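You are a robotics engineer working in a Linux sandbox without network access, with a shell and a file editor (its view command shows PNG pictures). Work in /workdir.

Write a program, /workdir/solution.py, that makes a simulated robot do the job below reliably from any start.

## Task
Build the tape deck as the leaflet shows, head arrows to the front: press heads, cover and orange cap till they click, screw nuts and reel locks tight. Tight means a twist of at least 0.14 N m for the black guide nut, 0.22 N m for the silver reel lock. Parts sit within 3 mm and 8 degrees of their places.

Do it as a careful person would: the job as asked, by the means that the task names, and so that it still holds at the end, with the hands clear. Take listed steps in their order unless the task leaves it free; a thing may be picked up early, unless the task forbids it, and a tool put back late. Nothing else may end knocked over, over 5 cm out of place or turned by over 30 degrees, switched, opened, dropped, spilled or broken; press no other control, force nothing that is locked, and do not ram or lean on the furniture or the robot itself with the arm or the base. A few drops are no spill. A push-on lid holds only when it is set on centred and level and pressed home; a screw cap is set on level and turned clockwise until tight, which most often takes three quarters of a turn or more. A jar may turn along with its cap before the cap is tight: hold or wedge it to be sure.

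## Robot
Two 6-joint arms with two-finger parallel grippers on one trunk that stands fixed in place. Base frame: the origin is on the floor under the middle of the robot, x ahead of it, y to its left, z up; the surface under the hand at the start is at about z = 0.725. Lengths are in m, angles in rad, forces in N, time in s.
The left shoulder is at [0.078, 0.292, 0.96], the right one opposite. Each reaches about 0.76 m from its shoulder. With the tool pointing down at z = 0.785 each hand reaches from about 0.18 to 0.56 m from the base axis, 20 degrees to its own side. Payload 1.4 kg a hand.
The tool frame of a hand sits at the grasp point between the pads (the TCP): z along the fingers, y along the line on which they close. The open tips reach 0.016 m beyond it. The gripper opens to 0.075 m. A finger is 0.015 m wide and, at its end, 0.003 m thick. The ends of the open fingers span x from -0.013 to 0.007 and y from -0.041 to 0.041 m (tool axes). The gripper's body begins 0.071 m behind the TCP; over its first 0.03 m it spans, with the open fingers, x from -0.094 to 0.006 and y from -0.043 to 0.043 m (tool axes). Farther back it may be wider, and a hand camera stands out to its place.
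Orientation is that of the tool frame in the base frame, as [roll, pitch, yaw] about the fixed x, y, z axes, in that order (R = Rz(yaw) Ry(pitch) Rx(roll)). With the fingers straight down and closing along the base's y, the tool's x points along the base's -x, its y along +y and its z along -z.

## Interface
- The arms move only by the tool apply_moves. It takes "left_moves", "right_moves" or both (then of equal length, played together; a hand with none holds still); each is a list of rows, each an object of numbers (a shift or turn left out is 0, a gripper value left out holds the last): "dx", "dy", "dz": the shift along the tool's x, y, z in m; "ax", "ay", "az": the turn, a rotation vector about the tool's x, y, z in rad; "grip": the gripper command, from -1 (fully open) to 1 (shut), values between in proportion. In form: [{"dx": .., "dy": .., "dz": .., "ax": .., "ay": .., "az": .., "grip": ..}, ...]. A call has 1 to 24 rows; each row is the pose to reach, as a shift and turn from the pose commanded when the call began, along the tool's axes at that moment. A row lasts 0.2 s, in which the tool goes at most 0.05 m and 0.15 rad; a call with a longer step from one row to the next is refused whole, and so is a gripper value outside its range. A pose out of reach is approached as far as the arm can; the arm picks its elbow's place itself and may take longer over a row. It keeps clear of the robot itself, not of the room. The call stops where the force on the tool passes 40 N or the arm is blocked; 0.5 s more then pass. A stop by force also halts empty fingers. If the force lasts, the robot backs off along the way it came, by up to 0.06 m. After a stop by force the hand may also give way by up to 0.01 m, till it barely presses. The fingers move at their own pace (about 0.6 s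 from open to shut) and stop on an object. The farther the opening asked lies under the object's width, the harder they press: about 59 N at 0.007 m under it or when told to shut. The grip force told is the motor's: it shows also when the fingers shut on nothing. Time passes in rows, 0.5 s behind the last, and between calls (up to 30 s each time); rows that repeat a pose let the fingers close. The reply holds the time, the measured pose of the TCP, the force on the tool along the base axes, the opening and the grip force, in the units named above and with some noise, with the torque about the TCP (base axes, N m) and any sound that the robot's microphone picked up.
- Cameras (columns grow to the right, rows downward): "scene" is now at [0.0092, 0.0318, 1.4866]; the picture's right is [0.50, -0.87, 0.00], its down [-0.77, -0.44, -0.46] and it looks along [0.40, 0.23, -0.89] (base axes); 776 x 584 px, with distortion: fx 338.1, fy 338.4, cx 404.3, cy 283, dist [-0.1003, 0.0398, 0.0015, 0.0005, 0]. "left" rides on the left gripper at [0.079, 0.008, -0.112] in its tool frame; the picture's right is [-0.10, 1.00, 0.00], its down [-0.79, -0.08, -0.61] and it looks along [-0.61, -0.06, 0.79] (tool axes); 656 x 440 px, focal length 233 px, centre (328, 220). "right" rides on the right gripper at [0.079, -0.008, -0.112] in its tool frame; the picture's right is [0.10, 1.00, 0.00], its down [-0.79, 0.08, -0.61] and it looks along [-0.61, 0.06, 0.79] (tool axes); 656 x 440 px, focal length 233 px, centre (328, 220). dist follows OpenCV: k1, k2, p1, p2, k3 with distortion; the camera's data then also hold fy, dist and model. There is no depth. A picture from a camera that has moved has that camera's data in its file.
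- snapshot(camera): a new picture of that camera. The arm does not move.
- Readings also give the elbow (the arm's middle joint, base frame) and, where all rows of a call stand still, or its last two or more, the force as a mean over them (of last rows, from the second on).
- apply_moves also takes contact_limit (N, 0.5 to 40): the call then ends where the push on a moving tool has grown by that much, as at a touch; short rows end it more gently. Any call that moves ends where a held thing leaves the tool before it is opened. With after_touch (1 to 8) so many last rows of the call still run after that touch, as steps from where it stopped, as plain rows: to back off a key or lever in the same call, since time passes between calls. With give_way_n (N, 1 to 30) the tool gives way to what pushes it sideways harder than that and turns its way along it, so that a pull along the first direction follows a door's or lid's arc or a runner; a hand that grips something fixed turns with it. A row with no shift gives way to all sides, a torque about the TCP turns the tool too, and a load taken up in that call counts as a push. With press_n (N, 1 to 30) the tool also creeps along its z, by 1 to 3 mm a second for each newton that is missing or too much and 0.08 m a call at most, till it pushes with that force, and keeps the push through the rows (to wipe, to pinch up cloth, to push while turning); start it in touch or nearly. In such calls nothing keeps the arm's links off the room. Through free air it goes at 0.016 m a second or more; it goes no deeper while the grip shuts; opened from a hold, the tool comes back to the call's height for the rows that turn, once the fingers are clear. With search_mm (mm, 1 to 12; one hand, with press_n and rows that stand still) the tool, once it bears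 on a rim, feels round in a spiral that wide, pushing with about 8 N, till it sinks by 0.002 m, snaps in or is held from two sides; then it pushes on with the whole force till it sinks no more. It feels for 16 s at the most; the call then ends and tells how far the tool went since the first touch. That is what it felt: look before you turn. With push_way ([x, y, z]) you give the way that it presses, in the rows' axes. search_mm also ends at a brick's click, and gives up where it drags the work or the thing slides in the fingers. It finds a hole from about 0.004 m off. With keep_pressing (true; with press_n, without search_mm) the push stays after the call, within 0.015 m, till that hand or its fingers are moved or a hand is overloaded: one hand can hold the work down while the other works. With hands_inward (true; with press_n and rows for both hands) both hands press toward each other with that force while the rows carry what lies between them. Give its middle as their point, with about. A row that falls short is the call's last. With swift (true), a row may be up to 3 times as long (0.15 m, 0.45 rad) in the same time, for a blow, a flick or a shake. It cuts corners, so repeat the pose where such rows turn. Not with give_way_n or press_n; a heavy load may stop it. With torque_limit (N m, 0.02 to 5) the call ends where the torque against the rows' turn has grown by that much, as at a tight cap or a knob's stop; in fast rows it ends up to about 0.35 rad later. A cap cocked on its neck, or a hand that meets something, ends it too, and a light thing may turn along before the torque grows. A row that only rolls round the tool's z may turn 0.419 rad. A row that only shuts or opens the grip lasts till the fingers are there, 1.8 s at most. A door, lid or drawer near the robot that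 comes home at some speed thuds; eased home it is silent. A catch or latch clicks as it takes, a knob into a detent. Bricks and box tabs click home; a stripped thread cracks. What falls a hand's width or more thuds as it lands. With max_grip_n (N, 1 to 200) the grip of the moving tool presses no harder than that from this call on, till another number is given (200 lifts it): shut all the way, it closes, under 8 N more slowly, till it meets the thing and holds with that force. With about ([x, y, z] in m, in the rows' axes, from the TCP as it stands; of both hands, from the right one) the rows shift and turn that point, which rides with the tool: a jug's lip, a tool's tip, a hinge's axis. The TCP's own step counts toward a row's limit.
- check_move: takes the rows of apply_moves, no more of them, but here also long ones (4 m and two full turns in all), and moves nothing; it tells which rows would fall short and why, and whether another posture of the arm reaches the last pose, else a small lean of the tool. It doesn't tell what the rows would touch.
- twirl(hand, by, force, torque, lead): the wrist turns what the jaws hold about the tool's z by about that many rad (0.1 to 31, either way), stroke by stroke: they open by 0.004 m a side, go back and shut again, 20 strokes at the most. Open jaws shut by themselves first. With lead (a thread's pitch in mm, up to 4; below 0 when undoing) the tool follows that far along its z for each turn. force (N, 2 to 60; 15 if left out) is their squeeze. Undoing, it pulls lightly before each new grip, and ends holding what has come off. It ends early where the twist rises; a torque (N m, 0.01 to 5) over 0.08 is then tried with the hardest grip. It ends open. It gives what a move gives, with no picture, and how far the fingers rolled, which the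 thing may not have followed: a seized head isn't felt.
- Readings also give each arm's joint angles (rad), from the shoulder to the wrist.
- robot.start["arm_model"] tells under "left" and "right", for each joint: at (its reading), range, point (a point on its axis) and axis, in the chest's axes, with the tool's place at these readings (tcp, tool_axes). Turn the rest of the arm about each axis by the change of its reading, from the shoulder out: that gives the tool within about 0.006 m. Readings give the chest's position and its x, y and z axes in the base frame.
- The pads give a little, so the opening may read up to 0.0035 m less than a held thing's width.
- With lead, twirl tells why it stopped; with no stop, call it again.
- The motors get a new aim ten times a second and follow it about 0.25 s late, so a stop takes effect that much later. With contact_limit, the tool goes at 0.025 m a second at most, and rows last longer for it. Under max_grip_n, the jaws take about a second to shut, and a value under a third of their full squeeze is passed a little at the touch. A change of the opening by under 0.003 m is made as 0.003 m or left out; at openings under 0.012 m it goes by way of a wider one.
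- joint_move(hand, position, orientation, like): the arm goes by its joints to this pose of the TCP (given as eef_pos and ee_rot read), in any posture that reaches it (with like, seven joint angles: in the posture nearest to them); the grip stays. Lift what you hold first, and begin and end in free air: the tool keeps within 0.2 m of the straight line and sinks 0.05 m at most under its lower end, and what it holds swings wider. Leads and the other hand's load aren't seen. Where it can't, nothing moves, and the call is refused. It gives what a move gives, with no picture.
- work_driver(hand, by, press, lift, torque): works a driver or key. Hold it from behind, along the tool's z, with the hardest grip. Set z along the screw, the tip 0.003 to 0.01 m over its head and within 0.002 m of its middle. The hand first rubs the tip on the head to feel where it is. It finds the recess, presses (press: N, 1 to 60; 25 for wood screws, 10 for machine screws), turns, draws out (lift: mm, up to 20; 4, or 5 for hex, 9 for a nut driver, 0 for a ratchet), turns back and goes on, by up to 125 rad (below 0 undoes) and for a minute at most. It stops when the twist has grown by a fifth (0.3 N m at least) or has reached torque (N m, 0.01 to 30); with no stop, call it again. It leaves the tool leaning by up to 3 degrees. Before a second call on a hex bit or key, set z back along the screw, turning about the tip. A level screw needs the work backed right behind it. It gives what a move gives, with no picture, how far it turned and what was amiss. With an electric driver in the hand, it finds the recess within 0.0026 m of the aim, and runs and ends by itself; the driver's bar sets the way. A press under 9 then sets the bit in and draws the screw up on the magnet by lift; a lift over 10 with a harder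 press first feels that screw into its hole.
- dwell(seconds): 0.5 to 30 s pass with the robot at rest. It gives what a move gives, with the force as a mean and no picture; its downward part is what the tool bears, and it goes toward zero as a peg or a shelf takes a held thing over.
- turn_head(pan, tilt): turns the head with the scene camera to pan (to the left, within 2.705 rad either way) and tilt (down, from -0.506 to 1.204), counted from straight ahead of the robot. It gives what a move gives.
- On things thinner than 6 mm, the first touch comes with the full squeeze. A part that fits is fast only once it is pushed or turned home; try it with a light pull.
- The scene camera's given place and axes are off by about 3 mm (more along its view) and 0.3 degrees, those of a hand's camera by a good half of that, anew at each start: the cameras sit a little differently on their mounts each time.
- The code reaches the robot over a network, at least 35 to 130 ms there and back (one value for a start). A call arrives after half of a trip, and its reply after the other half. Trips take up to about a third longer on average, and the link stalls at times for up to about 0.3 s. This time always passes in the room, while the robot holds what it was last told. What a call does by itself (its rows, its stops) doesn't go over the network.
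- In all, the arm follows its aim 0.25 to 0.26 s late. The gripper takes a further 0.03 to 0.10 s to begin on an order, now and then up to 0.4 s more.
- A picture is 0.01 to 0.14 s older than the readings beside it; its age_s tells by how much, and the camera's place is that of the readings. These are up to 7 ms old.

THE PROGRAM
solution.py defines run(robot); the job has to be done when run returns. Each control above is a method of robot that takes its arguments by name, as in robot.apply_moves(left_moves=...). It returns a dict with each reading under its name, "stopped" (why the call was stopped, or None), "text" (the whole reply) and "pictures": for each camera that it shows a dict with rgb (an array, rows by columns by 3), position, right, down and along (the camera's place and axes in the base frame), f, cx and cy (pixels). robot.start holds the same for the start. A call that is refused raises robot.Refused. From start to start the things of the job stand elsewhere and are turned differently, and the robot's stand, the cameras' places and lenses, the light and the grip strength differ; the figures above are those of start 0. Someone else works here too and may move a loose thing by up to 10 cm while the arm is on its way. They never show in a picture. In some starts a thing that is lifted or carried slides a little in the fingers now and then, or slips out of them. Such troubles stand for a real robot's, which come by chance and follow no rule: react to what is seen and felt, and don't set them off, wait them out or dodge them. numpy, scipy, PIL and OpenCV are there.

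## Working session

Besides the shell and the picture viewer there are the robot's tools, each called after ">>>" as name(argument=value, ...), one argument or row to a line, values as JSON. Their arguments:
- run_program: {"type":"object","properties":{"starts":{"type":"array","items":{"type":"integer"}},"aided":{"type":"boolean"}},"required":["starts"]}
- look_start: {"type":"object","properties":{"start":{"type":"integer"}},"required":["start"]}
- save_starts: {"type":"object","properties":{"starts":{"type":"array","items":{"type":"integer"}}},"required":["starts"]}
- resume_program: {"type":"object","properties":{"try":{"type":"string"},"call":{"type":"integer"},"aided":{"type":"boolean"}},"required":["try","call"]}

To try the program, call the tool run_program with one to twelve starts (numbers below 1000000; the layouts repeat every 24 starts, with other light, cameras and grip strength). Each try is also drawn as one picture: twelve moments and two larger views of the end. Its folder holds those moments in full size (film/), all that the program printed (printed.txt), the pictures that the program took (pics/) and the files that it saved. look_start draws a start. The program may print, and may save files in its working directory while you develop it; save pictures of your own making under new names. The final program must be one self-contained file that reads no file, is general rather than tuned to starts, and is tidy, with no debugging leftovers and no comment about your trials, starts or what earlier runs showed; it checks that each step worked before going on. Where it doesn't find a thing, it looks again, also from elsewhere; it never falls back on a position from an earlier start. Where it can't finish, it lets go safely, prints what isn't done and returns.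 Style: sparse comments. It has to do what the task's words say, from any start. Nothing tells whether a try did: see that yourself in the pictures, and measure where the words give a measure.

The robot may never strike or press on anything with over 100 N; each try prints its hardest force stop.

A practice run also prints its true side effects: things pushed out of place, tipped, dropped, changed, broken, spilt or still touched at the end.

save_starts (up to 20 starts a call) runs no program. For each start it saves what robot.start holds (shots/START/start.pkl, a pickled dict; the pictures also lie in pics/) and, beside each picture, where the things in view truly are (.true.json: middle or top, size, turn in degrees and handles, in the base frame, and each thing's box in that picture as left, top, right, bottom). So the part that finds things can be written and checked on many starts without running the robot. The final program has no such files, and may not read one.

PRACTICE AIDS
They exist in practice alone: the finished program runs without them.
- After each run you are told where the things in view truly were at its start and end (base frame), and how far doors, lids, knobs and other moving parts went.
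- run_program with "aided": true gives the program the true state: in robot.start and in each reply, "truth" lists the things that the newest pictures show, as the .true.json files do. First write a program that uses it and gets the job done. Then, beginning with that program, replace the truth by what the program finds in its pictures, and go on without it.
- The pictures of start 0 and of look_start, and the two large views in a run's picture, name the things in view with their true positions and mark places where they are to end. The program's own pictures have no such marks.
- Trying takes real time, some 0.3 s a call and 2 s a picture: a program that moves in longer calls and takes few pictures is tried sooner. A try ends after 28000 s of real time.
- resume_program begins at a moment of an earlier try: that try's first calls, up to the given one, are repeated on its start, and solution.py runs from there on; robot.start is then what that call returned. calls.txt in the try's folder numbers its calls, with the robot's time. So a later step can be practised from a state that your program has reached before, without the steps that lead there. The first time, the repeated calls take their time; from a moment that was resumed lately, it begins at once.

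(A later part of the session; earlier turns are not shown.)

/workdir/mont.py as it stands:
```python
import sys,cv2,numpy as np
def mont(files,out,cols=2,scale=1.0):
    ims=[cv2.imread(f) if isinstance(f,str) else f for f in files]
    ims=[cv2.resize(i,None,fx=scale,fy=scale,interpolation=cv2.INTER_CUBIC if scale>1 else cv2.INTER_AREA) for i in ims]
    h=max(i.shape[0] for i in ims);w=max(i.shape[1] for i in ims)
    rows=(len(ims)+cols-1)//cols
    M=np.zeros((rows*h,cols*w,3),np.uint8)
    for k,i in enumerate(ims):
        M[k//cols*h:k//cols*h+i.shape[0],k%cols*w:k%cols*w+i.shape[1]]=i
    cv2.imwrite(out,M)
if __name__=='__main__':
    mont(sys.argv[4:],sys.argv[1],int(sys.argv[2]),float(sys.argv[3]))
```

View /workdir/v/a.png

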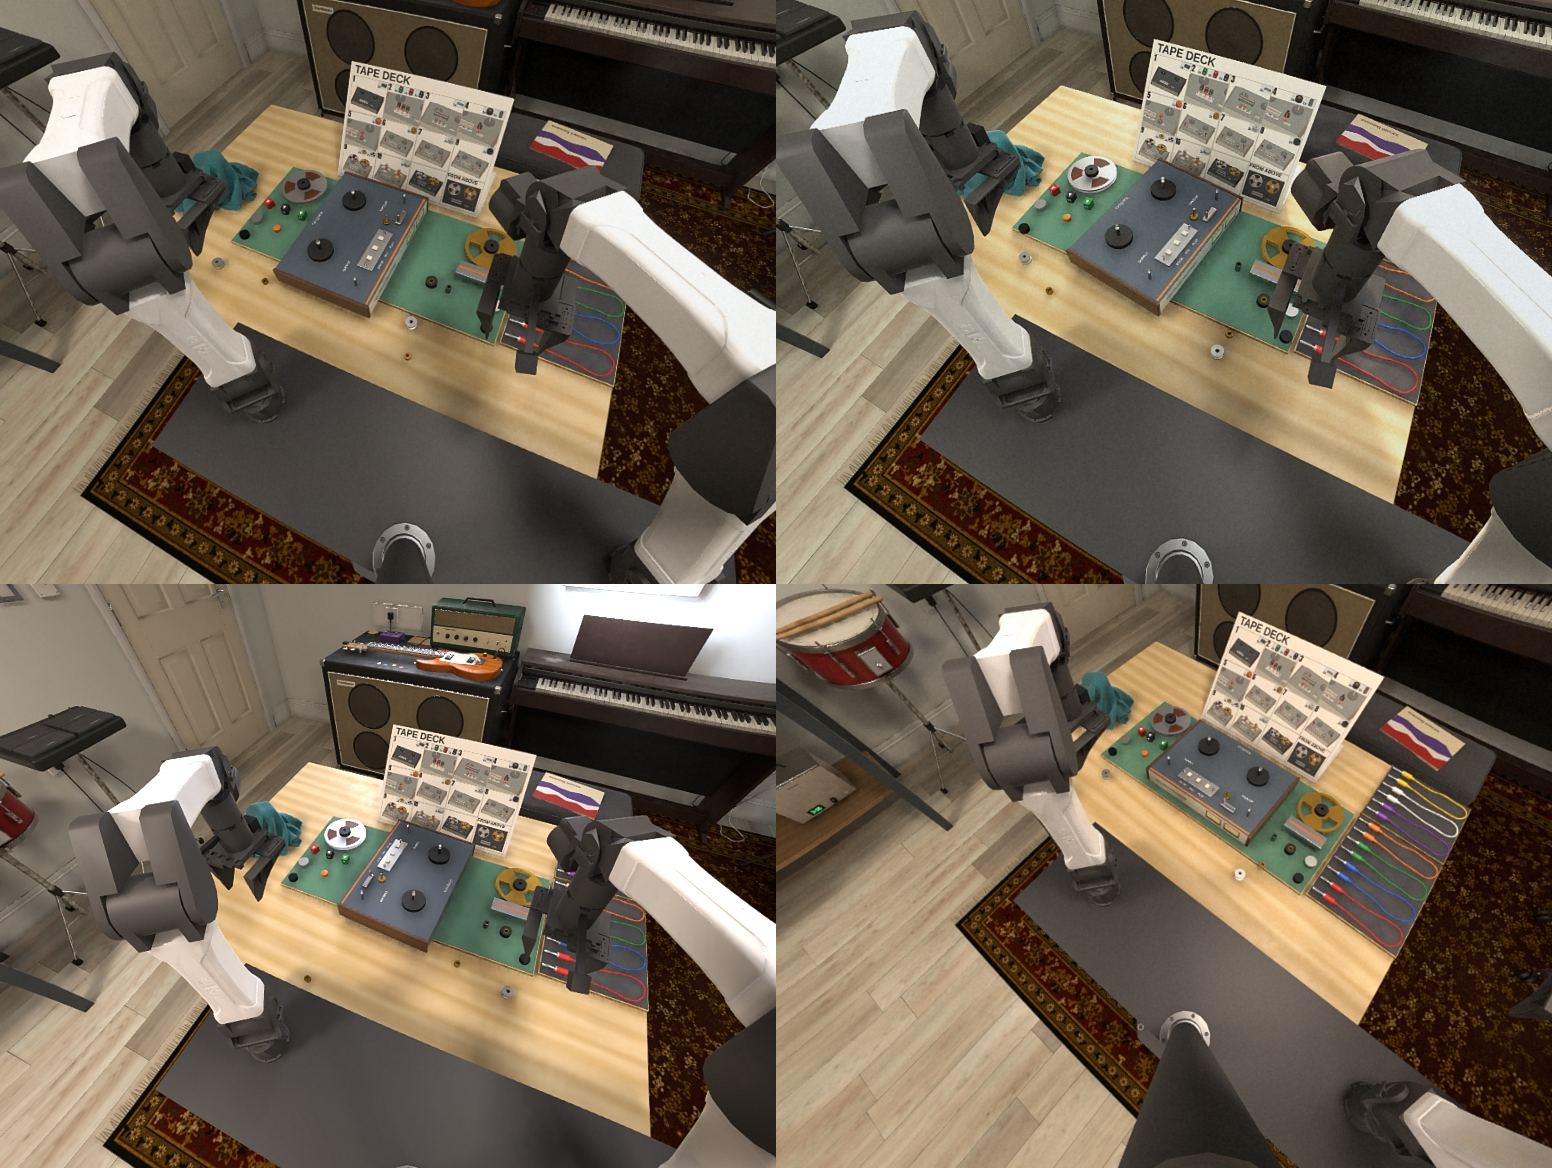

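```bash
cd /workdir; cat > geo.py <<'E'
import numpy as np,cv2,pickle,json
def ray(p,uv):
    uv=np.array(uv,float).reshape(-1,1,2)
    K=np.array([[p['f'],0,p['cx']],[0,p.get('fy',p['f']),p['cy']],[0,0,1]])
    n=cv2.undistortPoints(uv,K,np.array(p.get('dist',[0,0,0,0,0]),float)).reshape(-1,2)
    return n[:,:1]*np.array(p['right'])+n[:,1:]*np.array(p['down'])+np.array(p['along'])
def onz(p,uv,z):
    r=ray(p,uv);o=np.array(p['position'])
    return o+r*((z-o[2])/r[:,2:3])
E
python3 -c "
from geo import *
p=pickle.load(open('shots/11/start.pkl','rb'))['pictures']['scene']
b=onz(p,[(487,217)],0.725);print(b)
for z in [0.95,1.0,1.03,1.06]: print(z,onz(p,[(352,62),(514,98)],z))
"
cat > solution.py <<'E'
import numpy as np, time
from scipy.spatial.transform import Rotation as Rot
def run(robot):
    def go(h,p,R):
        try:
            t=time.time()
            r=robot.joint_move(hand=h,position=list(map(float,p)),orientation=list(map(float,Rot.from_matrix(R).as_euler('xyz'))))
            print(h,p,r[h+'_eef_pos'],r[h+'_ee_rot'],r[h+'_joint angles'],r['clock'],time.time()-t)
            return r
        except robot.Refused as e:
            print('refused',p,e)
    D=np.diag([-1.,1,-1])
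    def ori(pitch,yaw=0): return Rot.from_euler('z',yaw).as_matrix()@Rot.from_euler('y',-pitch).as_matrix()@D
    r=robot.apply_moves(left_moves=[{'dz':-0.02}])
    print(r['text'],r.keys(),r['pictures'].keys())
    go('left',[0.25,0.5,1.05],ori(0))
    robot.snapshot(camera='scene')
    for z,x in [(1.10,0.66),(1.02,0.64),(0.94,0.62)]:
        for y in [0.41,0.32,0.22,0.13]:
            if go('left',[x,y,z],ori(0.35)): r=robot.snapshot(camera='left')
    print(r['text'])
    for x in [0.55,0.45]:
      for y in [0.17,0.27,0.37]:
        if go('left',[x,y,0.88],ori(0)): robot.snapshot(camera='left')
    for p in [(0.45,0.53,0.82),(0.55,0.53,0.82)]:
        go('left',[p[0],p[1],0.9],ori(0))
        if go('left',p,ori(0)): robot.snapshot(camera='left')
    for p in [(0.45,0.0,0.82),(0.55,0.0,0.82),(0.33,-0.03,0.80)]:
        go('right',[p[0],p[1],0.9],ori(0))
        if go('right',p,ori(0)): robot.snapshot(camera='right')
E
```

```text
[[0.70464889 0.08852948 0.725     ]]
0.95 [[0.88523138 0.56031036 0.95      ]
 [0.8989806  0.1194637  0.95      ]]
1.0 [[0.80476392 0.51095719 1.        ]
 [0.81724077 0.110907   1.        ]]
1.03 [[0.75648345 0.48134529 1.03      ]
 [0.76819688 0.10577298 1.03      ]]
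1.06 [[0.70820297 0.45173338 1.06      ]
 [0.71915298 0.10063896 1.06      ]]
```

>>> run_program(
  starts=[0],
  aided=true,
)

```text
start 0: the program ran to its end; ended at 15 s after 37 calls; force stops 0; side effects: none; picture: runs/004_start0/film.png
truly, at the start (base frame, m): bare tape deck middle [0.51, 0.27, 0.784], turned -90.0 degrees; brass spacer middle [0.293, 0.45, 0.73], turned -158.0 degrees; guide roller middle [0.316, 0.558, 0.733], turned -145.0 degrees; brass spacer middle [0.324, 0.001, 0.73], turned -128.0 degrees; guide roller middle [0.309, -0.069, 0.733], turned 176.0 degrees; capstan sleeve middle [0.453, 0.058, 0.748], turned -90.0 degrees; rubber pinch roller middle [0.453, 0.007, 0.744], turned -90.0 degrees; full silver reel middle [0.605, 0.538, 0.748], turned -90.0 degrees; empty gold reel middle [0.605, 0.002, 0.748], turned -90.0 degrees; black guide nut middle [0.386, 0.584, 0.743], turned 160.0 degrees; silver reel lock middle [0.455, 0.592, 0.744], turned -90.0 degrees; black guide nut middle [0.398, -0.051, 0.743], turned -90.0 degrees; silver reel lock middle [0.455, -0.052, 0.744], turned -90.0 degrees; black erase head middle [0.51, 0.537, 0.747], turned -78.0 degrees; red record head middle [0.51, 0.589, 0.747], turned -105.0 degrees; green playback head middle [0.51, 0.485, 0.747], turned -82.0 degrees
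truly, at the end (base frame, m): bare tape deck middle [0.51, 0.27, 0.784], turned -90.0 degrees; brass spacer middle [0.293, 0.45, 0.73], turned -158.0 degrees; brass spacer middle [0.324, 0.001, 0.73], turned -128.0 degrees; guide roller middle [0.309, -0.069, 0.733], turned 176.0 degrees; capstan sleeve middle [0.453, 0.058, 0.748], turned -90.0 degrees; rubber pinch roller middle [0.453, 0.007, 0.744], turned -90.0 degrees; full silver reel middle [0.605, 0.538, 0.748], turned -90.0 degrees; empty gold reel middle [0.605, 0.002, 0.748], turned -90.0 degrees; black guide nut middle [0.386, 0.584, 0.743], turned 160.0 degrees; silver reel lock middle [0.455, 0.592, 0.744], turned -90.0 degrees; black guide nut middle [0.398, -0.051, 0.743], turned -90.0 degrees; silver reel lock middle [0.455, -0.052, 0.744], turned -90.0 degrees; black erase head middle [0.51, 0.537, 0.747], turned -78.0 degrees; red record head middle [0.51, 0.589, 0.747], turned -105.0 degrees; green playback head middle [0.51, 0.485, 0.747], turned -82.0 degrees; head cover middle [0.511, 0.002, 0.751], turned -90.0 degrees
.8, 0.9, -1.8]
left_ft_torque: [0.0, 0.0, 0.01]
left_finger_gap: 0.075
left_gripper_force: 0.0
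left_joint angles: [0.4, 0.047, 0.0, 1.56, 1.531, 1.574, 0.4]
left_elbow: [0.0901, 0.2871, 1.224]
left hand out of reach, approached as far as the arm can: row 1 (row 1: joint 4 at its end (1 is at the shoulder); short by 0.019 m and 0.0 rad)
right_eef_pos: [0.3184, -0.1003, 0.9754]
right_ee_rot: [-3.138, 0.003, -3.138]
right_contact_force: [0.5, -0.1, 0.4]
right_ft_torque: [-0.01, -0.01, 0.02]
right_finger_gap: 0.075
right_gripper_force: 0.1
right_joint angles: [0.585, 0.349, 0.0, 1.431, 1.361, 1.574, 0.581]
right_elbow: [0.1519, -0.2391, 1.208]
left joints allow a turn about the tool's z of: [2.269, -1.396]
chest position: [0.0001, 0.0001, 0.96]
chest axes: [[1.0, 0.0, 0.0], [0.0, 1.0, 0.0], [0.0, 0.0, 1.0]]
head pan, tilt: [0.524, 1.091]
refused [0.55, 0.17, 0.88] it found no way there; nothing moved
refused [0.55, 0.27, 0.88] it found no way there; nothing moved
refused [0.55, 0.37, 0.88] it found no way there; nothing moved
left [0.45, 0.17, 0.88] [0.4475, 0.1699, 0.8783] [3.138, -0.005, 3.141] [0.293, 0.761, 0.0, 1.18, 1.208, 1.573, 0.293] 4.6 0.7480969429016113
left [0.45, 0.27, 0.88] [0.4511, 0.2718, 0.878] [3.136, -0.006, -3.138] [0.066, 0.695, 0.0, 1.293, 1.159, 1.576, 0.07] 5.8 0.6789004802703857
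left [0.45, 0.37, 0.88] [0.4497, 0.3719, 0.8803] [3.135, 0.002, -3.137] [-0.162, 0.7, 0.0, 1.274, 1.164, 1.576, -0.159] 6.9 0.6858437061309814
left [0.45, 0.53, 0.9] [0.4488, 0.5316, 0.9018] [3.135, -0.002, -3.136] [-0.489, 0.993, 0.0, 0.668, 1.478, 1.578, -0.485] 8.3 0.7433409690856934
left (0.45, 0.53, 0.82) [0.4499, 0.5333, 0.8225] [3.133, 0.002, -3.139] [-0.492, 1.002, 0.0, 0.965, 1.169, 1.578, -0.489] 9.3 0.7375133037567139
refused [0.55, 0.53, 0.9] it found no way there; nothing moved
refused (0.55, 0.53, 0.82) it found no way there; nothing moved
refused [0.45, 0.0, 0.9] it found no way there; nothing moved
right (0.45, 0.0, 0.82) [0.4503, -0.0016, 0.8211] [-3.141, 0.005, -3.138] [0.604, 1.337, 0.0, 0.312, 1.489, 1.574, 0.6] 11.8 1.183389663696289
refused [0.55, 0.0, 0.9] it found no way there; nothing moved
refused (0.55, 0.0, 0.82) it found no way there; nothing moved
right [0.33, -0.03, 0.9] [0.3318, -0.0313, 0.8968] [-3.136, -0.005, 3.14] [0.705, 0.595, 0.0, 1.382, 1.173, 1.571, 0.707] 13.8 1.0991435050964355
right (0.33, -0.03, 0.8) [0.331, -0.03, 0.8012] [-3.14, -0.002, 3.139] [0.709, 0.712, 0.0, 1.587, 0.845, 1.571, 0.71] 14.8 0.5873599052429199
```

```bash
cd /workdir; ls runs/004_start0 runs/004_start0/pics; head -c 3500 runs/004_start0/printed.txt; cat runs/004_start0/calls.txt | head -8
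```

```text
runs/004_start0:
calls.txt
film
film.png
pics
printed.txt
solution.py

runs/004_start0/pics:
000_left.json
000_left.png
000_right.json
000_right.png
000_scene.json
000_scene.png
003_scene.json
003_scene.png
020_left.json
020_left.png
022_left.json
022_left.png
025_left.json
025_left.png
028_left.json
028_left.png
033_right.json
033_right.png
039_right.json
039_right.png
clock: 0.8
left_eef_pos: [0.2747, 0.1916, 1.0345]
left_ee_rot: [3.14, 0.006, 3.141]
left_contact_force: [-0.8, 0.9, -1.8]
left_ft_torque: [0.0, 0.0, 0.01]
left_finger_gap: 0.075
left_gripper_force: 0.0
left_joint angles: [0.4, 0.047, 0.0, 1.56, 1.531, 1.574, 0.4]
left_elbow: [0.0901, 0.2871, 1.224]
left hand out of reach, approached as far as the arm can: row 1 (row 1: joint 4 at its end (1 is at the shoulder); short by 0.019 m and 0.0 rad)
right_eef_pos: [0.3184, -0.1003, 0.9754]
right_ee_rot: [-3.138, 0.003, -3.138]
right_contact_force: [0.5, -0.1, 0.4]
right_ft_torque: [-0.01, -0.01, 0.02]
right_finger_gap: 0.075
right_gripper_force: 0.1
right_joint angles: [0.585, 0.349, 0.0, 1.431, 1.361, 1.574, 0.581]
right_elbow: [0.1519, -0.2391, 1.208]
left joints allow a turn about the tool's z of: [2.269, -1.396]
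chest position: [0.0001, 0.0001, 0.96]
chest axes: [[1.0, 0.0, 0.0], [0.0, 1.0, 0.0], [0.0, 0.0, 1.0]]
head pan, tilt: [0.524, 1.091] dict_keys(['stopped', 'text', 'clock', 'left_eef_pos', 'left_ee_rot', 'left_contact_force', 'left_ft_torque', 'left_finger_gap', 'left_gripper_force', 'left_joint angles', 'left_elbow', 'left hand out of reach, approached as far as the arm can', 'right_eef_pos', 'right_ee_rot', 'right_contact_force', 'right_ft_torque', 'right_finger_gap', 'right_gripper_force', 'right_joint angles', 'right_elbow', "left joints allow a turn about the tool's z of", 'chest position', 'chest axes', 'head pan, tilt', 'truth', 'pictures']) dict_keys([])
refused [0.25, 0.5, 1.05] it found no way there; nothing moved
refused [0.66, 0.41, 1.1] it found no way there; nothing moved
refused [0.66, 0.32, 1.1] it found no way there; nothing moved
refused [0.66, 0.22, 1.1] it found no way there; nothing moved
refused [0.66, 0.13, 1.1] it found no way there; nothing moved
refused [0.64, 0.41, 1.02] it found no way there; nothing moved
refused [0.64, 0.32, 1.02] it found no way there; nothing moved
refused [0.64, 0.22, 1.02] it found no way there; nothing moved
refused [0.64, 0.13, 1.02] it found no way there; nothing moved
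refused [0.62, 0.41, 0.94] it found no way there; nothing moved
refused [0.62, 0.32, 0.94] it found no way there; nothing moved
refused [0.62, 0.22, 0.94] it found no way there; nothing moved
refused [0.62, 0.13, 0.94] it found no way there; nothing moved
clock: 0.8
left_eef_pos: [0.2747, 0.1916, 1.0345]
left_ee_rot: [3.14, 0.006, 3.141]
left_contact_force: [-0.8, 0.9, -1.8]
left_ft_torque: [0.0, 0.0, 0.01]
left_finger_gap: 0.075
left_gripper_force: 0.0
left_joint angles: [0.4, 0.047, 0.0, 1.56, 1.531, 1.574, 0.4]
left_elbow: [0.0901, 0.2871, 1.224]
left hand out of reach, approached as far as the arm can: row 1 (row 1: joint 4 at its end (1 is at the shoulder); short by 0.019 m and 0.0 rad)
right_eef_pos: [0.3184, -0.1003, 0.9754]
right_ee_rot: [-3.138, 0.003, -3.138]
right_contact_force: [0.5, -0.1, 0.4]
right_ft_torque: [-0.01, -0.01, 0.02]
right_finger_gap: 0.075
right_gripper_force: 0.1
right_joint angles: [0.585, 0.349, 0.0, 1.431, 1.361, 1.574, 0.581]
right_elbow: [0.1519, -0.2391, 1.208]
left joints allow a turn about the tool's z of: [2.269, -1.396]
chest position: [0.0001, 0.0001, 0.96]
chest axes: [[1.0, 0.0, 0.0], [0.0, 1.0, 0.0], [0.0, 0.0, 1.0]]
head pan, tilt: [0.524, 1.091]
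refused [0.55, 0.17, 0.88] it found no way there; nothing moved
refused [0.55, 0.27, 0.88] it found no way there; nothing moved
refused [0.55, 0.37, 0.88] it found no way there; nothing moved
left [0.45, 0.17, 0.88] [0.4475, 0.1691 0.8 s apply_moves
2 1.1 s snapshot
3 4.6 s joint_move
4 4.8 s snapshot
5 5.8 s joint_move
6 5.9 s snapshot
7 6.9 s joint_move
8 7.0 s snapshot
```

View /workdir/runs/004_start0/film.png

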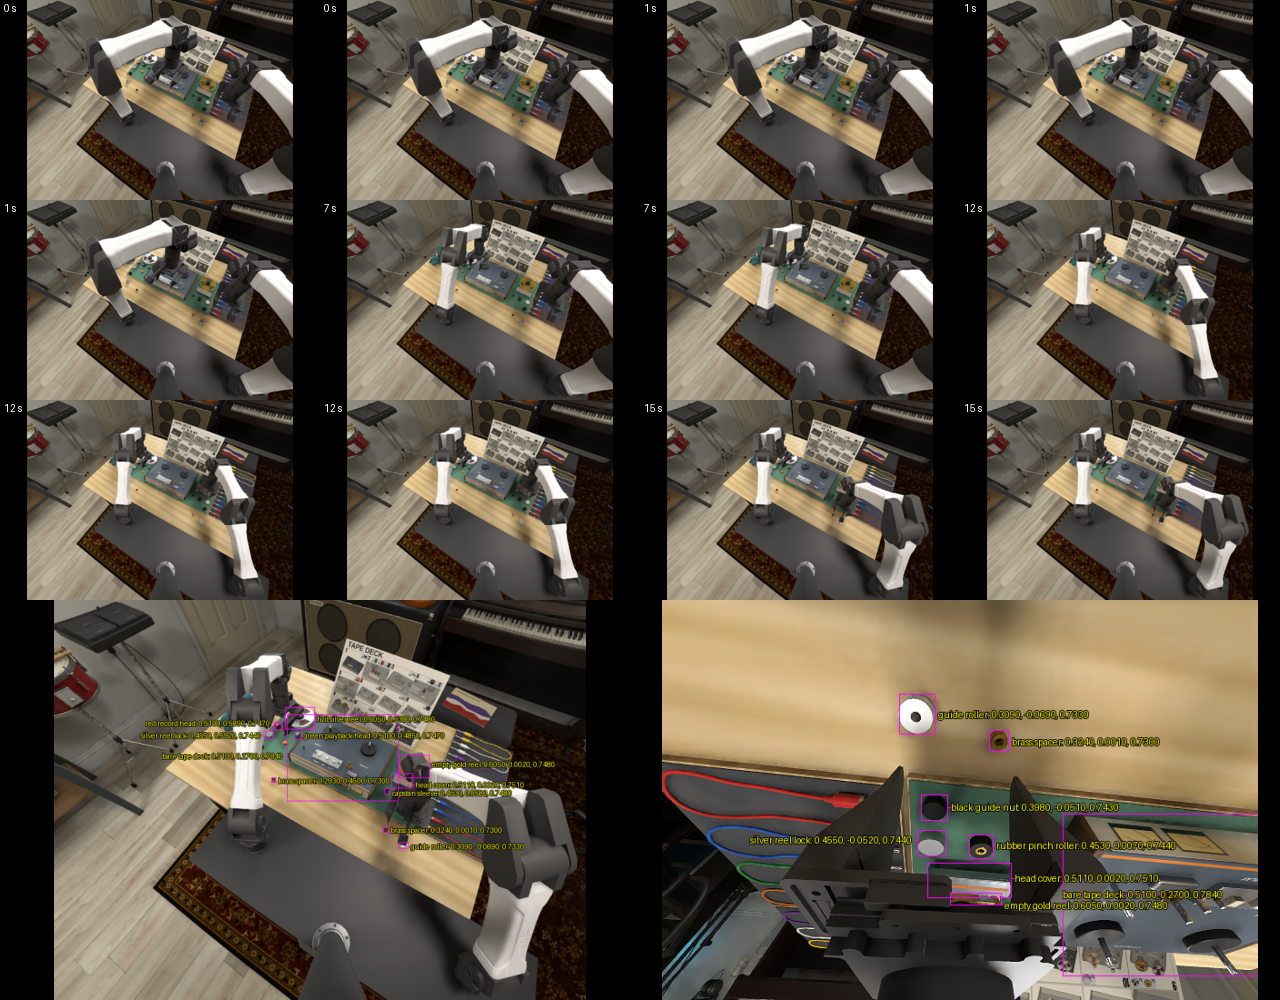

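```bash
cd /workdir; python3 - <<'E'
import cv2
from mont import mont
P='runs/004_start0/pics/'
mont([cv2.imread(P+f+'.png')[::-1,::-1] for f in ['020_left','022_left','025_left','028_left','033_right','039_right']],'v/a.png',2,1.25)
E
```

```text
(no output)
```

View /workdir/v/a.png

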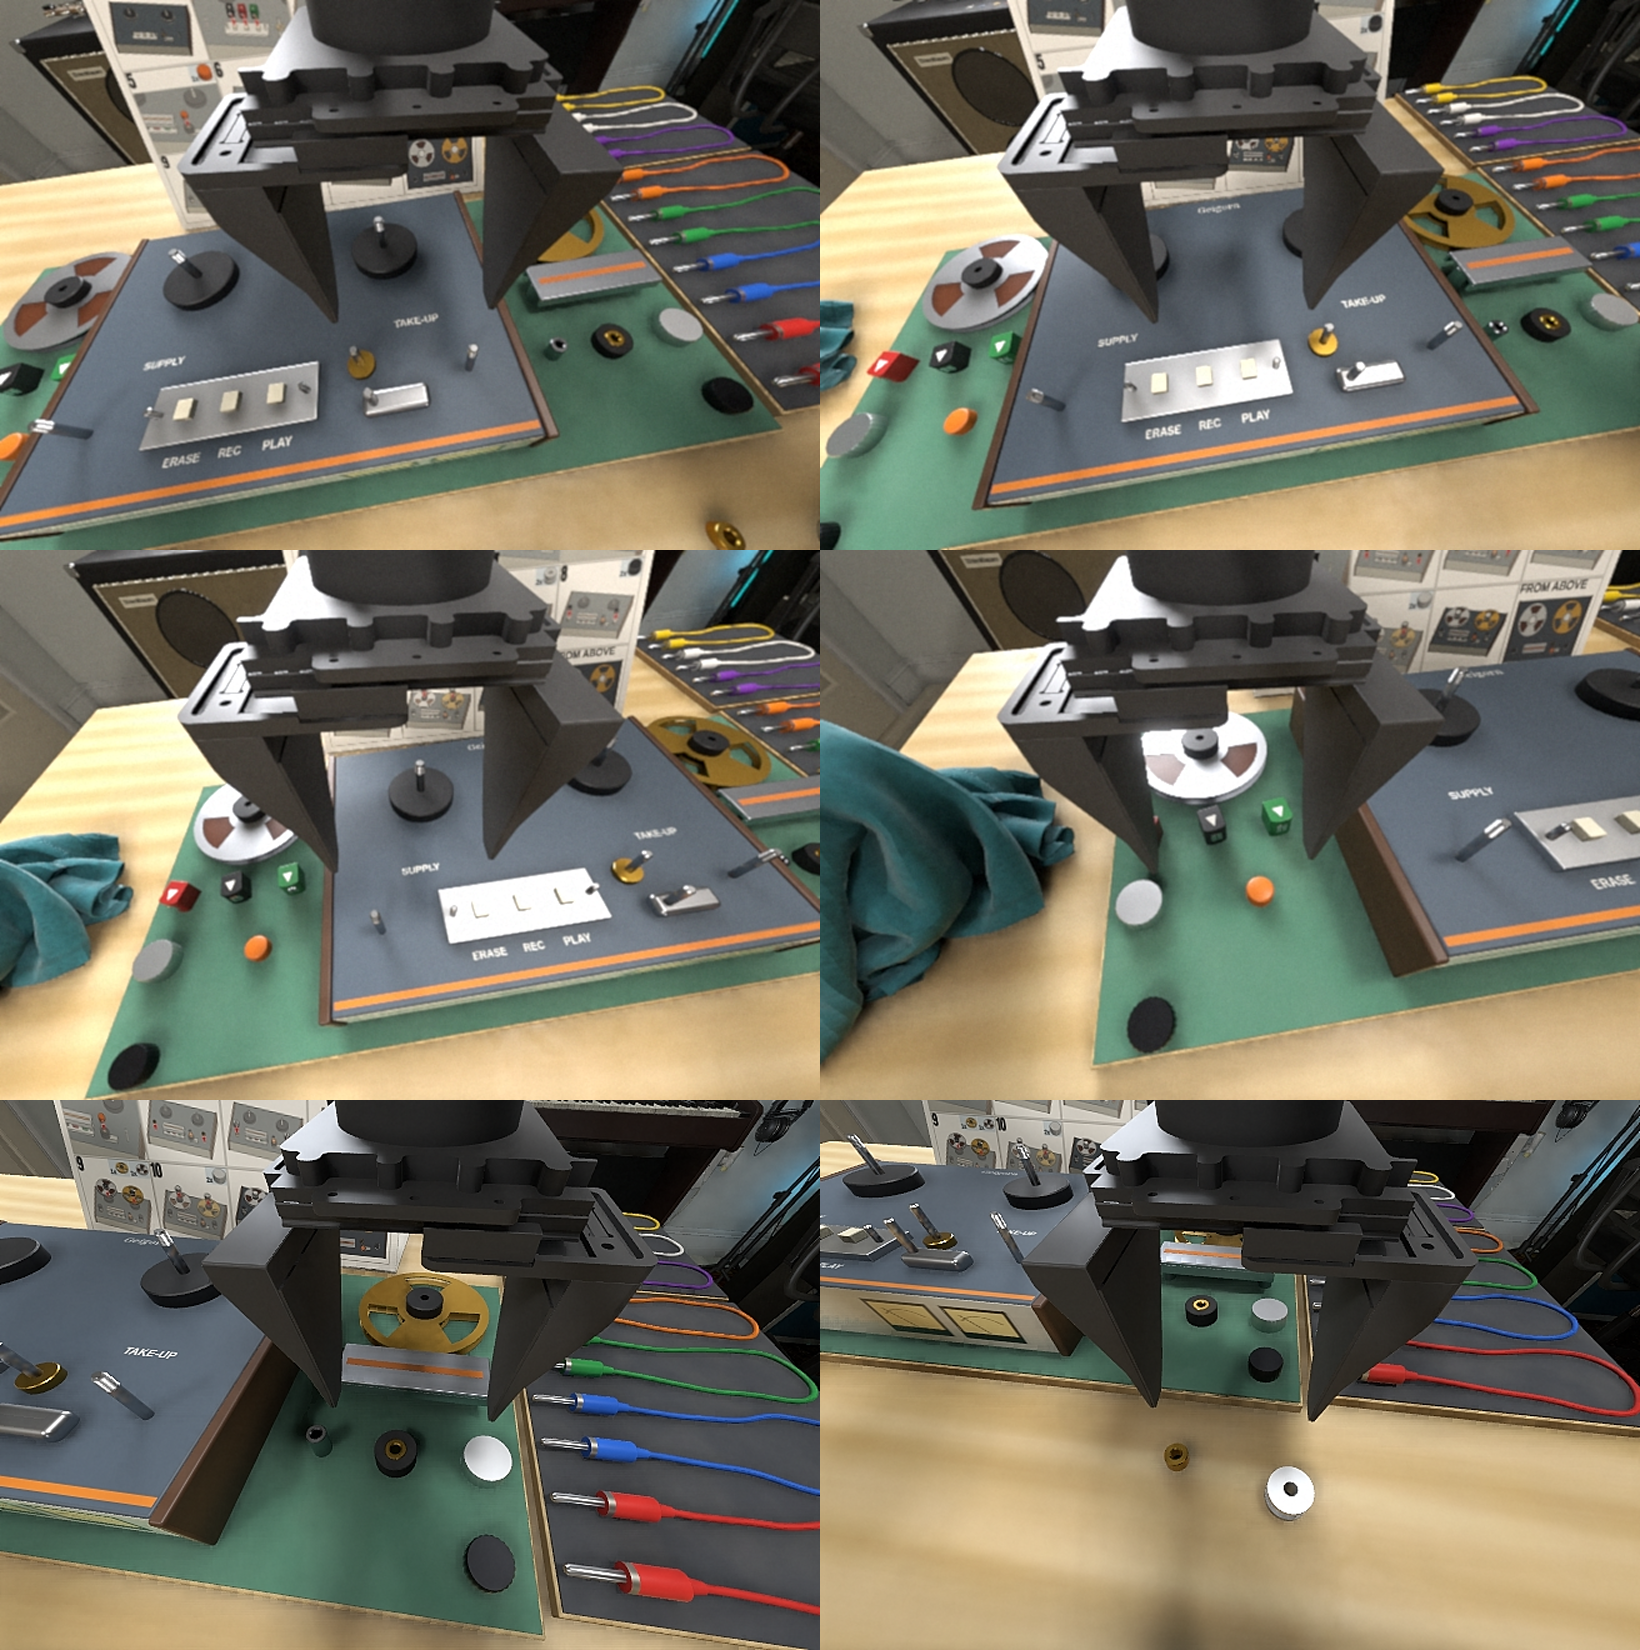

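```bash
cd /workdir; cat > kin.py <<'E'
import numpy as np,pickle
from scipy.spatial.transform import Rotation as Rot
J=[0,1,3,4,5,6]
class Kin:
    def __init__(s,start,h):
        m=start['arm_model'][h]
        s.at=np.array(m['at'])[J];s.rng=np.array(m['range'])[J]
        s.pt=np.array(m['point'])[J]+np.array([0,0,0.96]);s.ax=np.array(m['axis'])[J];s.ax/=np.linalg.norm(s.ax,axis=1)[:,None]
        s.tcp=np.array(m['tcp'])+np.array([0,0,0.96]);s.R=Rot.from_matrix(np.array(m['tool_axes']).T).as_matrix()
    def fk(s,q,jac=False):
        R=np.eye(3);t=np.zeros(3);A=[];P=[]
        for i in range(6):
            a=R@s.ax[i];p=R@s.pt[i]+t;A.append(a);P.append(p)
            Q=Rot.from_rotvec(a*(q[i]-s.at[i])).as_matrix()
            R=Q@R;t=Q@(t-p)+p
        p=R@s.tcp+t
        if jac:
            A=np.array(A);P=np.array(P)
            return p,R@s.R,np.vstack([np.cross(A,p-P).T,A.T]),P
        return p,R@s.R
    def ik(s,p,R,q=None,margin=0.0):
        q=np.array([0,0.8,1.2,1.1,1.57,0.]) if q is None else q.copy()
        for it in range(60):
            c,C,Jm,_=s.fk(q,True)
            e=np.r_[p-c,0.3*Rot.from_matrix(R@C.T).as_rotvec()]
            if np.linalg.norm(e)<1e-4: return q,0
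            Jm[3:]*=0.3
            d=Jm.T@np.linalg.solve(Jm@Jm.T+1e-5*np.eye(6),e)
            d*=min(1,0.4/np.abs(d).max())
            q=np.clip(q+d,s.rng[:,0]+margin,s.rng[:,1]-margin)
        return q,np.linalg.norm(e)
D=np.diag([-1.,1,-1])
def ori(pitch,yaw=0,roll=0): return Rot.from_euler('z',yaw).as_matrix()@Rot.from_euler('y',-pitch).as_matrix()@Rot.from_euler('z',roll).as_matrix()@D
if __name__=='__main__':
    st=pickle.load(open('shots/0/start.pkl','rb'))
    k=Kin(st,'left')
    p,R,Jm,P=k.fk(np.array([0,0,1.5708,1.5708,1.5708,0]),True);print(p,R.round(3),P.round(4))
    for pitch in [0,3,6,10,15,20,30,45,60,75]:
        out=[]
        for z in [0.735,0.75,0.78,0.8,0.82,0.84,0.86,0.88,0.9,0.95,1.0]:
            rs=[r for r in np.arange(0.04,0.8,0.005) if k.ik(np.array([0.06+r,0.3,z]),ori(np.radians(pitch)))[1]==0] if 0 else None
            lo,hi=0.3,0.8
            for _ in range(9):
                m=(lo+hi)/2
                if k.ik(np.array([0.06+m,0.3,z]),ori(np.radians(pitch)))[1]==0: lo=m
                else: hi=m
            out.append(f'{z}:{lo:.3f}')
        print(pitch,' '.join(out))
E
python3 kin.py
```

```text
[0.28101712 0.29996392 1.0437266 ] [[-1.  0.  0.]
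 [ 0.  1. -0.]
 [-0. -0. -1.]] [[0.06   0.3    0.9191]
 [0.08   0.3    0.96  ]
 [0.0801 0.3    1.224 ]
 [0.325  0.2999 1.284 ]
 [0.3645 0.3    1.21  ]
 [0.325  0.3    1.1747]]
0 0.735:0.491 0.75:0.491 0.78:0.488 0.8:0.486 0.82:0.482 0.84:0.478 0.86:0.471 0.88:0.463 0.9:0.452 0.95:0.416 1.0:0.354
3 0.735:0.504 0.75:0.503 0.78:0.500 0.8:0.498 0.82:0.494 0.84:0.489 0.86:0.485 0.88:0.477 0.9:0.468 0.95:0.436 1.0:0.381
6 0.735:0.517 0.75:0.516 0.78:0.513 0.8:0.510 0.82:0.507 0.84:0.502 0.86:0.497 0.88:0.490 0.9:0.483 0.95:0.453 1.0:0.405
10 0.735:0.533 0.75:0.533 0.78:0.530 0.8:0.528 0.82:0.524 0.84:0.519 0.86:0.514 0.88:0.507 0.9:0.500 0.95:0.476 1.0:0.435
15 0.735:0.555 0.75:0.555 0.78:0.552 0.8:0.549 0.82:0.545 0.84:0.540 0.86:0.535 0.88:0.529 0.9:0.522 0.95:0.499 1.0:0.467
20 0.735:0.576 0.75:0.575 0.78:0.573 0.8:0.571 0.82:0.567 0.84:0.563 0.86:0.557 0.88:0.551 0.9:0.544 0.95:0.522 1.0:0.493
30 0.735:0.617 0.75:0.617 0.78:0.615 0.8:0.613 0.82:0.610 0.84:0.606 0.86:0.601 0.88:0.596 0.9:0.589 0.95:0.569 1.0:0.541
45 0.735:0.674 0.75:0.675 0.78:0.674 0.8:0.673 0.82:0.671 0.84:0.668 0.86:0.664 0.88:0.660 0.9:0.655 0.95:0.638 1.0:0.614
60 0.735:0.718 0.75:0.719 0.78:0.722 0.8:0.722 0.82:0.722 0.84:0.721 0.86:0.719 0.88:0.716 0.9:0.712 0.95:0.700 1.0:0.683
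75 0.735:0.742 0.75:0.745 0.78:0.751 0.8:0.753 0.82:0.755 0.84:0.756 0.86:0.756 0.88:0.756 0.9:0.754 0.95:0.748 1.0:0.736
```

```bash
cd /workdir; python3 - <<'E'
import cv2,numpy as np
for s in range(24):
    o=[]
    for c in ['left','right','scene']:
        g=cv2.imread(f'shots/{s}/pics/000_{c}.png').astype(np.float32)
        m=g.mean((0,1));g=g.mean(2)
        a=cv2.GaussianBlur(g,(0,0),1.5)
        e=np.hypot(cv2.Sobel(a,-1,1,0),cv2.Sobel(a,-1,0,1))
        hi=np.abs(g-cv2.GaussianBlur(g,(0,0),0.8))
        k=e>np.percentile(e,95);fl=e<np.percentile(e,30)
        o.append(f'{c} sharp {hi[k].mean()/e[k].mean()*100:.1f} noise {hi[fl].mean():.2f} mean {m.round()}')
    print(s,' | '.join(o))
E
```

```text
0 left sharp 4.6 noise 0.75 mean [ 87. 106. 116.] | right sharp 14.2 noise 0.77 mean [76. 91. 99.] | scene sharp 8.8 noise 0.65 mean [ 84.  97. 105.]
1 left sharp 6.3 noise 0.66 mean [ 74.  99. 117.] | right sharp 7.1 noise 0.60 mean [ 72.  96. 115.] | scene sharp 8.8 noise 0.85 mean [ 79.  96. 111.]
2 left sharp 10.3 noise 1.31 mean [104. 130. 143.] | right sharp 7.2 noise 0.77 mean [ 72.  92. 102.] | scene sharp 6.3 noise 0.50 mean [ 82. 103. 115.]
3 left sharp 8.1 noise 1.02 mean [ 87. 109. 120.] | right sharp 4.7 noise 0.87 mean [ 81. 100. 117.] | scene sharp 6.8 noise 0.62 mean [ 88. 103. 120.]
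4 left sharp 11.8 noise 1.09 mean [ 67.  92. 107.] | right sharp 3.5 noise 0.57 mean [ 67.  93. 111.] | scene sharp 8.3 noise 0.68 mean [65. 83. 96.]
5 left sharp 6.4 noise 1.00 mean [ 90. 108. 122.] | right sharp 7.5 noise 1.31 mean [ 86. 104. 119.] | scene sharp 8.5 noise 0.76 mean [ 99. 109. 119.]
6 left sharp 7.7 noise 0.51 mean [ 70.  93. 105.] | right sharp 11.0 noise 0.92 mean [ 63.  84. 101.] | scene sharp 8.1 noise 0.90 mean [73. 87. 99.]
7 left sharp 11.4 noise 0.54 mean [ 80. 105. 119.] | right sharp 10.5 noise 1.20 mean [ 70.  96. 114.] | scene sharp 7.7 noise 0.46 mean [ 79.  94. 104.]
8 left sharp 5.4 noise 0.44 mean [ 80. 102. 114.] | right sharp 6.8 noise 1.26 mean [ 71.  93. 107.] | scene sharp 9.0 noise 0.85 mean [ 77.  94. 106.]
9 left sharp 12.1 noise 0.78 mean [ 77.  99. 112.] | right sharp 5.4 noise 0.68 mean [55. 73. 85.] | scene sharp 6.5 noise 0.88 mean [ 79.  97. 114.]
10 left sharp 6.3 noise 0.77 mean [70. 90. 98.] | right sharp 4.1 noise 0.67 mean [68. 88. 98.] | scene sharp 6.6 noise 0.56 mean [67. 80. 88.]
11 left sharp 4.5 noise 1.11 mean [ 89. 114. 127.] | right sharp 7.1 noise 0.80 mean [ 66.  88. 106.] | scene sharp 7.2 noise 0.73 mean [74. 88. 98.]
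12 left sharp 12.7 noise 0.75 mean [ 77. 100. 112.] | right sharp 6.2 noise 0.94 mean [58. 76. 88.] | scene sharp 8.0 noise 0.82 mean [77. 87. 89.]
13 left sharp 5.8 noise 0.45 mean [ 78. 106. 128.] | right sharp 5.2 noise 0.77 mean [ 73.  99. 118.] | scene sharp 7.6 noise 0.60 mean [ 77.  93. 107.]
14 left sharp 4.8 noise 0.55 mean [71. 91. 96.] | right sharp 5.8 noise 0.98 mean [61. 77. 86.] | scene sharp 8.4 noise 0.68 mean [ 81.  97. 102.]
15 left sharp 8.6 noise 0.99 mean [ 86. 113. 126.] | right sharp 10.3 noise 0.80 mean [ 73.  98. 113.] | scene sharp 7.3 noise 0.78 mean [ 78.  96. 113.]
16 left sharp 5.6 noise 0.56 mean [65. 84. 92.] | right sharp 3.4 noise 0.45 mean [ 67.  89. 106.] | scene sharp 5.7 noise 1.03 mean [ 75.  90. 100.]
17 left sharp 6.0 noise 0.66 mean [100. 131. 148.] | right sharp 4.4 noise 0.54 mean [ 94. 124. 140.] | scene sharp 7.9 noise 0.52 mean [ 89. 109. 122.]
18 left sharp 5.4 noise 0.40 mean [63. 84. 99.] | right sharp 6.8 noise 0.71 mean [57. 77. 92.] | scene sharp 7.4 noise 0.52 mean [ 76.  91. 102.]
19 left sharp 11.6 noise 0.58 mean [ 87. 108. 115.] | right sharp 3.6 noise 0.75 mean [57. 73. 84.] | scene sharp 5.8 noise 1.00 mean [ 75.  90. 105.]
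20 left sharp 6.7 noise 0.42 mean [61. 79. 90.] | right sharp 11.1 noise 1.07 mean [55. 73. 86.] | scene sharp 5.7 noise 0.41 mean [ 75.  91. 101.]
21 left sharp 4.7 noise 0.50 mean [ 73.  98. 117.] | right sharp 8.9 noise 0.69 mean [ 72.  97. 119.] | scene sharp 7.1 noise 1.04 mean [ 76.  93. 107.]
22 left sharp 7.2 noise 0.82 mean [142. 167. 172.] | right sharp 6.8 noise 0.52 mean [ 80. 103. 114.] | scene sharp 8.1 noise 0.97 mean [ 85.  99. 107.]
23 left sharp 7.8 noise 0.47 mean [ 79. 101. 118.] | right sharp 7.2 noise 0.64 mean [64. 84. 98.] | scene sharp 7.9 noise 0.43 mean [ 95. 110. 123.]
```

```bash
cd /workdir; cat > solution.py <<'E'
import numpy as np, time, pickle
from scipy.spatial.transform import Rotation as Rot
def run(robot):
    log=[]
    def go(h,p,R,snap=True):
        try:
            r=robot.joint_move(hand=h,position=list(map(float,p)),orientation=list(map(float,Rot.from_matrix(R).as_euler('xyz'))))
            if snap:
                r=robot.snapshot(camera=h); log.append(r)
                print(len(log)-1,h,p,r.get(h+'_eef_pos'))
            return r
        except robot.Refused as e:
            print('refused',p,e)
    D=np.diag([-1.,1,-1])
    def ori(pitch,yaw=0,roll=0): return Rot.from_euler('z',yaw,degrees=True).as_matrix()@Rot.from_euler('y',-pitch,degrees=True).as_matrix()@Rot.from_euler('z',roll,degrees=True).as_matrix()@D
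    go('left',[0.55,0.4,1.05],ori(55),False)
    for z,x,ys in [(1.06,0.74,(0.42,0.32,0.22,0.12)),(0.98,0.73,(0.12,0.22,0.32,0.42)),(0.90,0.69,(0.42,0.32,0.22,0.12))]:
        for y in ys:
            go('left',[x,y,z],ori(58 if z>0.95 else 42))
    go('left',[0.55,0.27,1.0],ori(30))
    for p,o in [((0.56,0.27,0.93),ori(22)),((0.58,0.37,0.88),ori(22)),((0.58,0.17,0.88),ori(24)),((0.52,0.17,0.85),ori(10)),((0.52,0.27,0.84),ori(10)),((0.52,0.37,0.85),ori(10)),
                ((0.50,0.37,0.88),ori(0,0,-90)),((0.50,0.27,0.86),ori(0,0,-90)),((0.50,0.17,0.86),ori(0,0,-90)),((0.54,0.17,0.86),ori(0,0,-90)),((0.48,0.27,0.88),ori(0)),
                ((0.48,0.15,0.86),ori(0,0,90)),((0.48,0.25,0.86),ori(0,0,90)),((0.55,0.30,0.87),ori(0,0,90)),((0.48,0.35,0.86),ori(0,0,90)),
                ((0.45,0.37,0.88),ori(30)),((0.45,0.37,0.85),ori(30)),((0.45,0.27,0.85),ori(30)),((0.45,0.17,0.85),ori(30)),((0.45,0.45,0.92),ori(10)),
                ((0.53,0.55,0.80),ori(20)),((0.62,0.54,0.84),ori(35)),((0.46,0.55,0.79),ori(10)),((0.46,0.55,0.78),ori(40)),((0.36,0.56,0.78),ori(0)),((0.3,0.56,0.95),ori(0))]:
        go('left',p,o)
    for p,o in [((0.40,0.0,0.9),ori(20)),((0.58,0.0,0.84),ori(35)),((0.52,0.0,0.80),ori(25)),((0.46,0.02,0.79),ori(10)),((0.46,0.02,0.78),ori(40)),((0.35,0.0,0.78),ori(0)),((0.3,-0.05,0.95),ori(0))]:
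        go('right',p,o)
    log.append(robot.snapshot(camera='scene'))
    pickle.dump(log,open('log.pkl','wb'))
    print(log[0].keys(), log[0]['text'])
E
```

```text
(no output)
```

>>> run_program(
  starts=[7],
  aided=true,
)

```text
start 7: the program ran to its end; ended at 51 s after 88 calls; force stops 1, the hardest at 40 N; side effects: none; picture: runs/005_start7/film.png
truly, at the start (base frame, m): bare tape deck middle [0.51, 0.27, 0.784], turned -90.0 degrees; brass spacer middle [0.322, 0.658, 0.73], turned 99.0 degrees; guide roller middle [0.356, 0.542, 0.733], turned -62.0 degrees; brass spacer middle [0.305, -0.128, 0.73], turned -46.0 degrees; guide roller middle [0.317, 0.062, 0.733], turned 118.0 degrees; capstan sleeve middle [0.453, 0.058, 0.748], turned -90.0 degrees; rubber pinch roller middle [0.464, 0.007, 0.744], turned -87.0 degrees; full silver reel middle [0.605, 0.538, 0.748], turned -90.0 degrees; empty gold reel middle [0.605, 0.002, 0.748], turned -90.0 degrees; black guide nut middle [0.398, 0.591, 0.743], turned -90.0 degrees; silver reel lock middle [0.456, 0.602, 0.744], turned 125.0 degrees; black guide nut middle [0.398, -0.051, 0.743], turned -90.0 degrees; silver reel lock middle [0.455, -0.052, 0.744], turned -90.0 degrees; black erase head middle [0.51, 0.537, 0.747], turned -78.0 degrees; red record head middle [0.513, 0.605, 0.747], turned 164.0 degrees; green playback head middle [0.51, 0.485, 0.747], turned -82.0 degrees
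truly, at the end (base frame, m): bare tape deck middle [0.51, 0.27, 0.784], turned -90.0 degrees; brass spacer middle [0.322, 0.658, 0.73], turned 99.0 degrees; guide roller middle [0.356, 0.542, 0.733], turned -62.0 degrees; brass spacer middle [0.305, -0.128, 0.73], turned -46.0 degrees; guide roller middle [0.317, 0.062, 0.733], turned 118.0 degrees; capstan sleeve middle [0.453, 0.058, 0.748], turned -90.0 degrees; rubber pinch roller middle [0.464, 0.007, 0.744], turned -87.0 degrees; full silver reel middle [0.605, 0.538, 0.748], turned -90.0 degrees; empty gold reel middle [0.605, 0.002, 0.748], turned -90.0 degrees; black guide nut middle [0.379, 0.596, 0.743], turned -94.0 degrees; silver reel lock middle [0.456, 0.602, 0.744], turned 125.0 degrees; black guide nut middle [0.391, -0.055, 0.743], turned -83.0 degrees; silver reel lock middle [0.455, -0.052, 0.744], turned -90.0 degrees; black erase head middle [0.51, 0.537, 0.747], turned -78.0 degrees; red record head middle [0.513, 0.605, 0.747], turned 164.0 degrees; green playback head middle [0.51, 0.485, 0.747], turned -82.0 degrees
refused [0.74, 0.42, 1.06] it found no way there; nothing moved
refused [0.74, 0.32, 1.06] it found no way there; nothing moved
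refused [0.74, 0.22, 1.06] it found no way there; nothing moved
refused [0.74, 0.12, 1.06] it found no way there; nothing moved
refused [0.73, 0.12, 0.98] it found no way there; nothing moved
0 left [0.73, 0.22, 0.98] None
1 left [0.73, 0.32, 0.98] None
2 left [0.73, 0.42, 0.98] None
3 left [0.69, 0.42, 0.9] None
4 left [0.69, 0.32, 0.9] None
5 left [0.69, 0.22, 0.9] None
refused [0.69, 0.12, 0.9] it found no way there; nothing moved
6 left [0.55, 0.27, 1.0] None
7 left (0.56, 0.27, 0.93) None
8 left (0.58, 0.37, 0.88) None
9 left (0.58, 0.17, 0.88) None
10 left (0.52, 0.17, 0.85) None
11 left (0.52, 0.27, 0.84) None
12 left (0.52, 0.37, 0.85) None
13 left (0.5, 0.37, 0.88) None
14 left (0.5, 0.27, 0.86) None
15 left (0.5, 0.17, 0.86) None
16 left (0.54, 0.17, 0.86) None
17 left (0.48, 0.27, 0.88) None
18 left (0.48, 0.15, 0.86) None
19 left (0.48, 0.25, 0.86) None
20 left (0.55, 0.3, 0.87) None
21 left (0.48, 0.35, 0.86) None
22 left (0.45, 0.37, 0.88) None
23 left (0.45, 0.37, 0.85) None
24 left (0.45, 0.27, 0.85) None
25 left (0.45, 0.17, 0.85) None
26 left (0.45, 0.45, 0.92) None
27 left (0.53, 0.55, 0.8) None
28 left (0.62, 0.54, 0.84) None
29 left (0.46, 0.55, 0.79) None
30 left (0.46, 0.55, 0.78) None
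31 left (0.36, 0.56, 0.78) None
32 left (0.3, 0.56, 0.95) None
33 right (0.4, 0.0, 0.9) None
34 right (0.58, 0.0, 0.84) None
35 right (0.52, 0.0, 0.8) None
36 right (0.46, 0.02, 0.79) None
37 right (0.46, 0.02, 0.78) None
38 right (0.35, 0.0, 0.78) None
39 right (0.3, -0.05, 0.95) None
dict_keys(['stopped', 'text', 'taken', 'truth', 'pictures']) taken
```

```bash
cd /workdir; ls runs/005_start7 runs/005_start7/pics | head -20; grep -v -E 'snapshot$|joint_move$' runs/005_start7/calls.txt; python3 - <<'E'
import cv2,pickle
from mont import mont
L=pickle.load(open('runs/005_start7/log.pkl','rb'))
im=lambda i:list(L[i]['pictures'].values())[0]['rgb'][::-1,::-1,::-1].copy()
mont([im(i) for i in [2,1,0,3,4,5]],'v/a.png',2,1.3)
E
```

```text
runs/005_start7:
calls.txt
film
film.png
log.pkl
pics
printed.txt
solution.py

runs/005_start7/pics:
000_left.json
000_left.png
000_right.json
000_right.png
000_scene.json
000_scene.png
008_left.json
008_left.png
010_left.json
010_left.png
```

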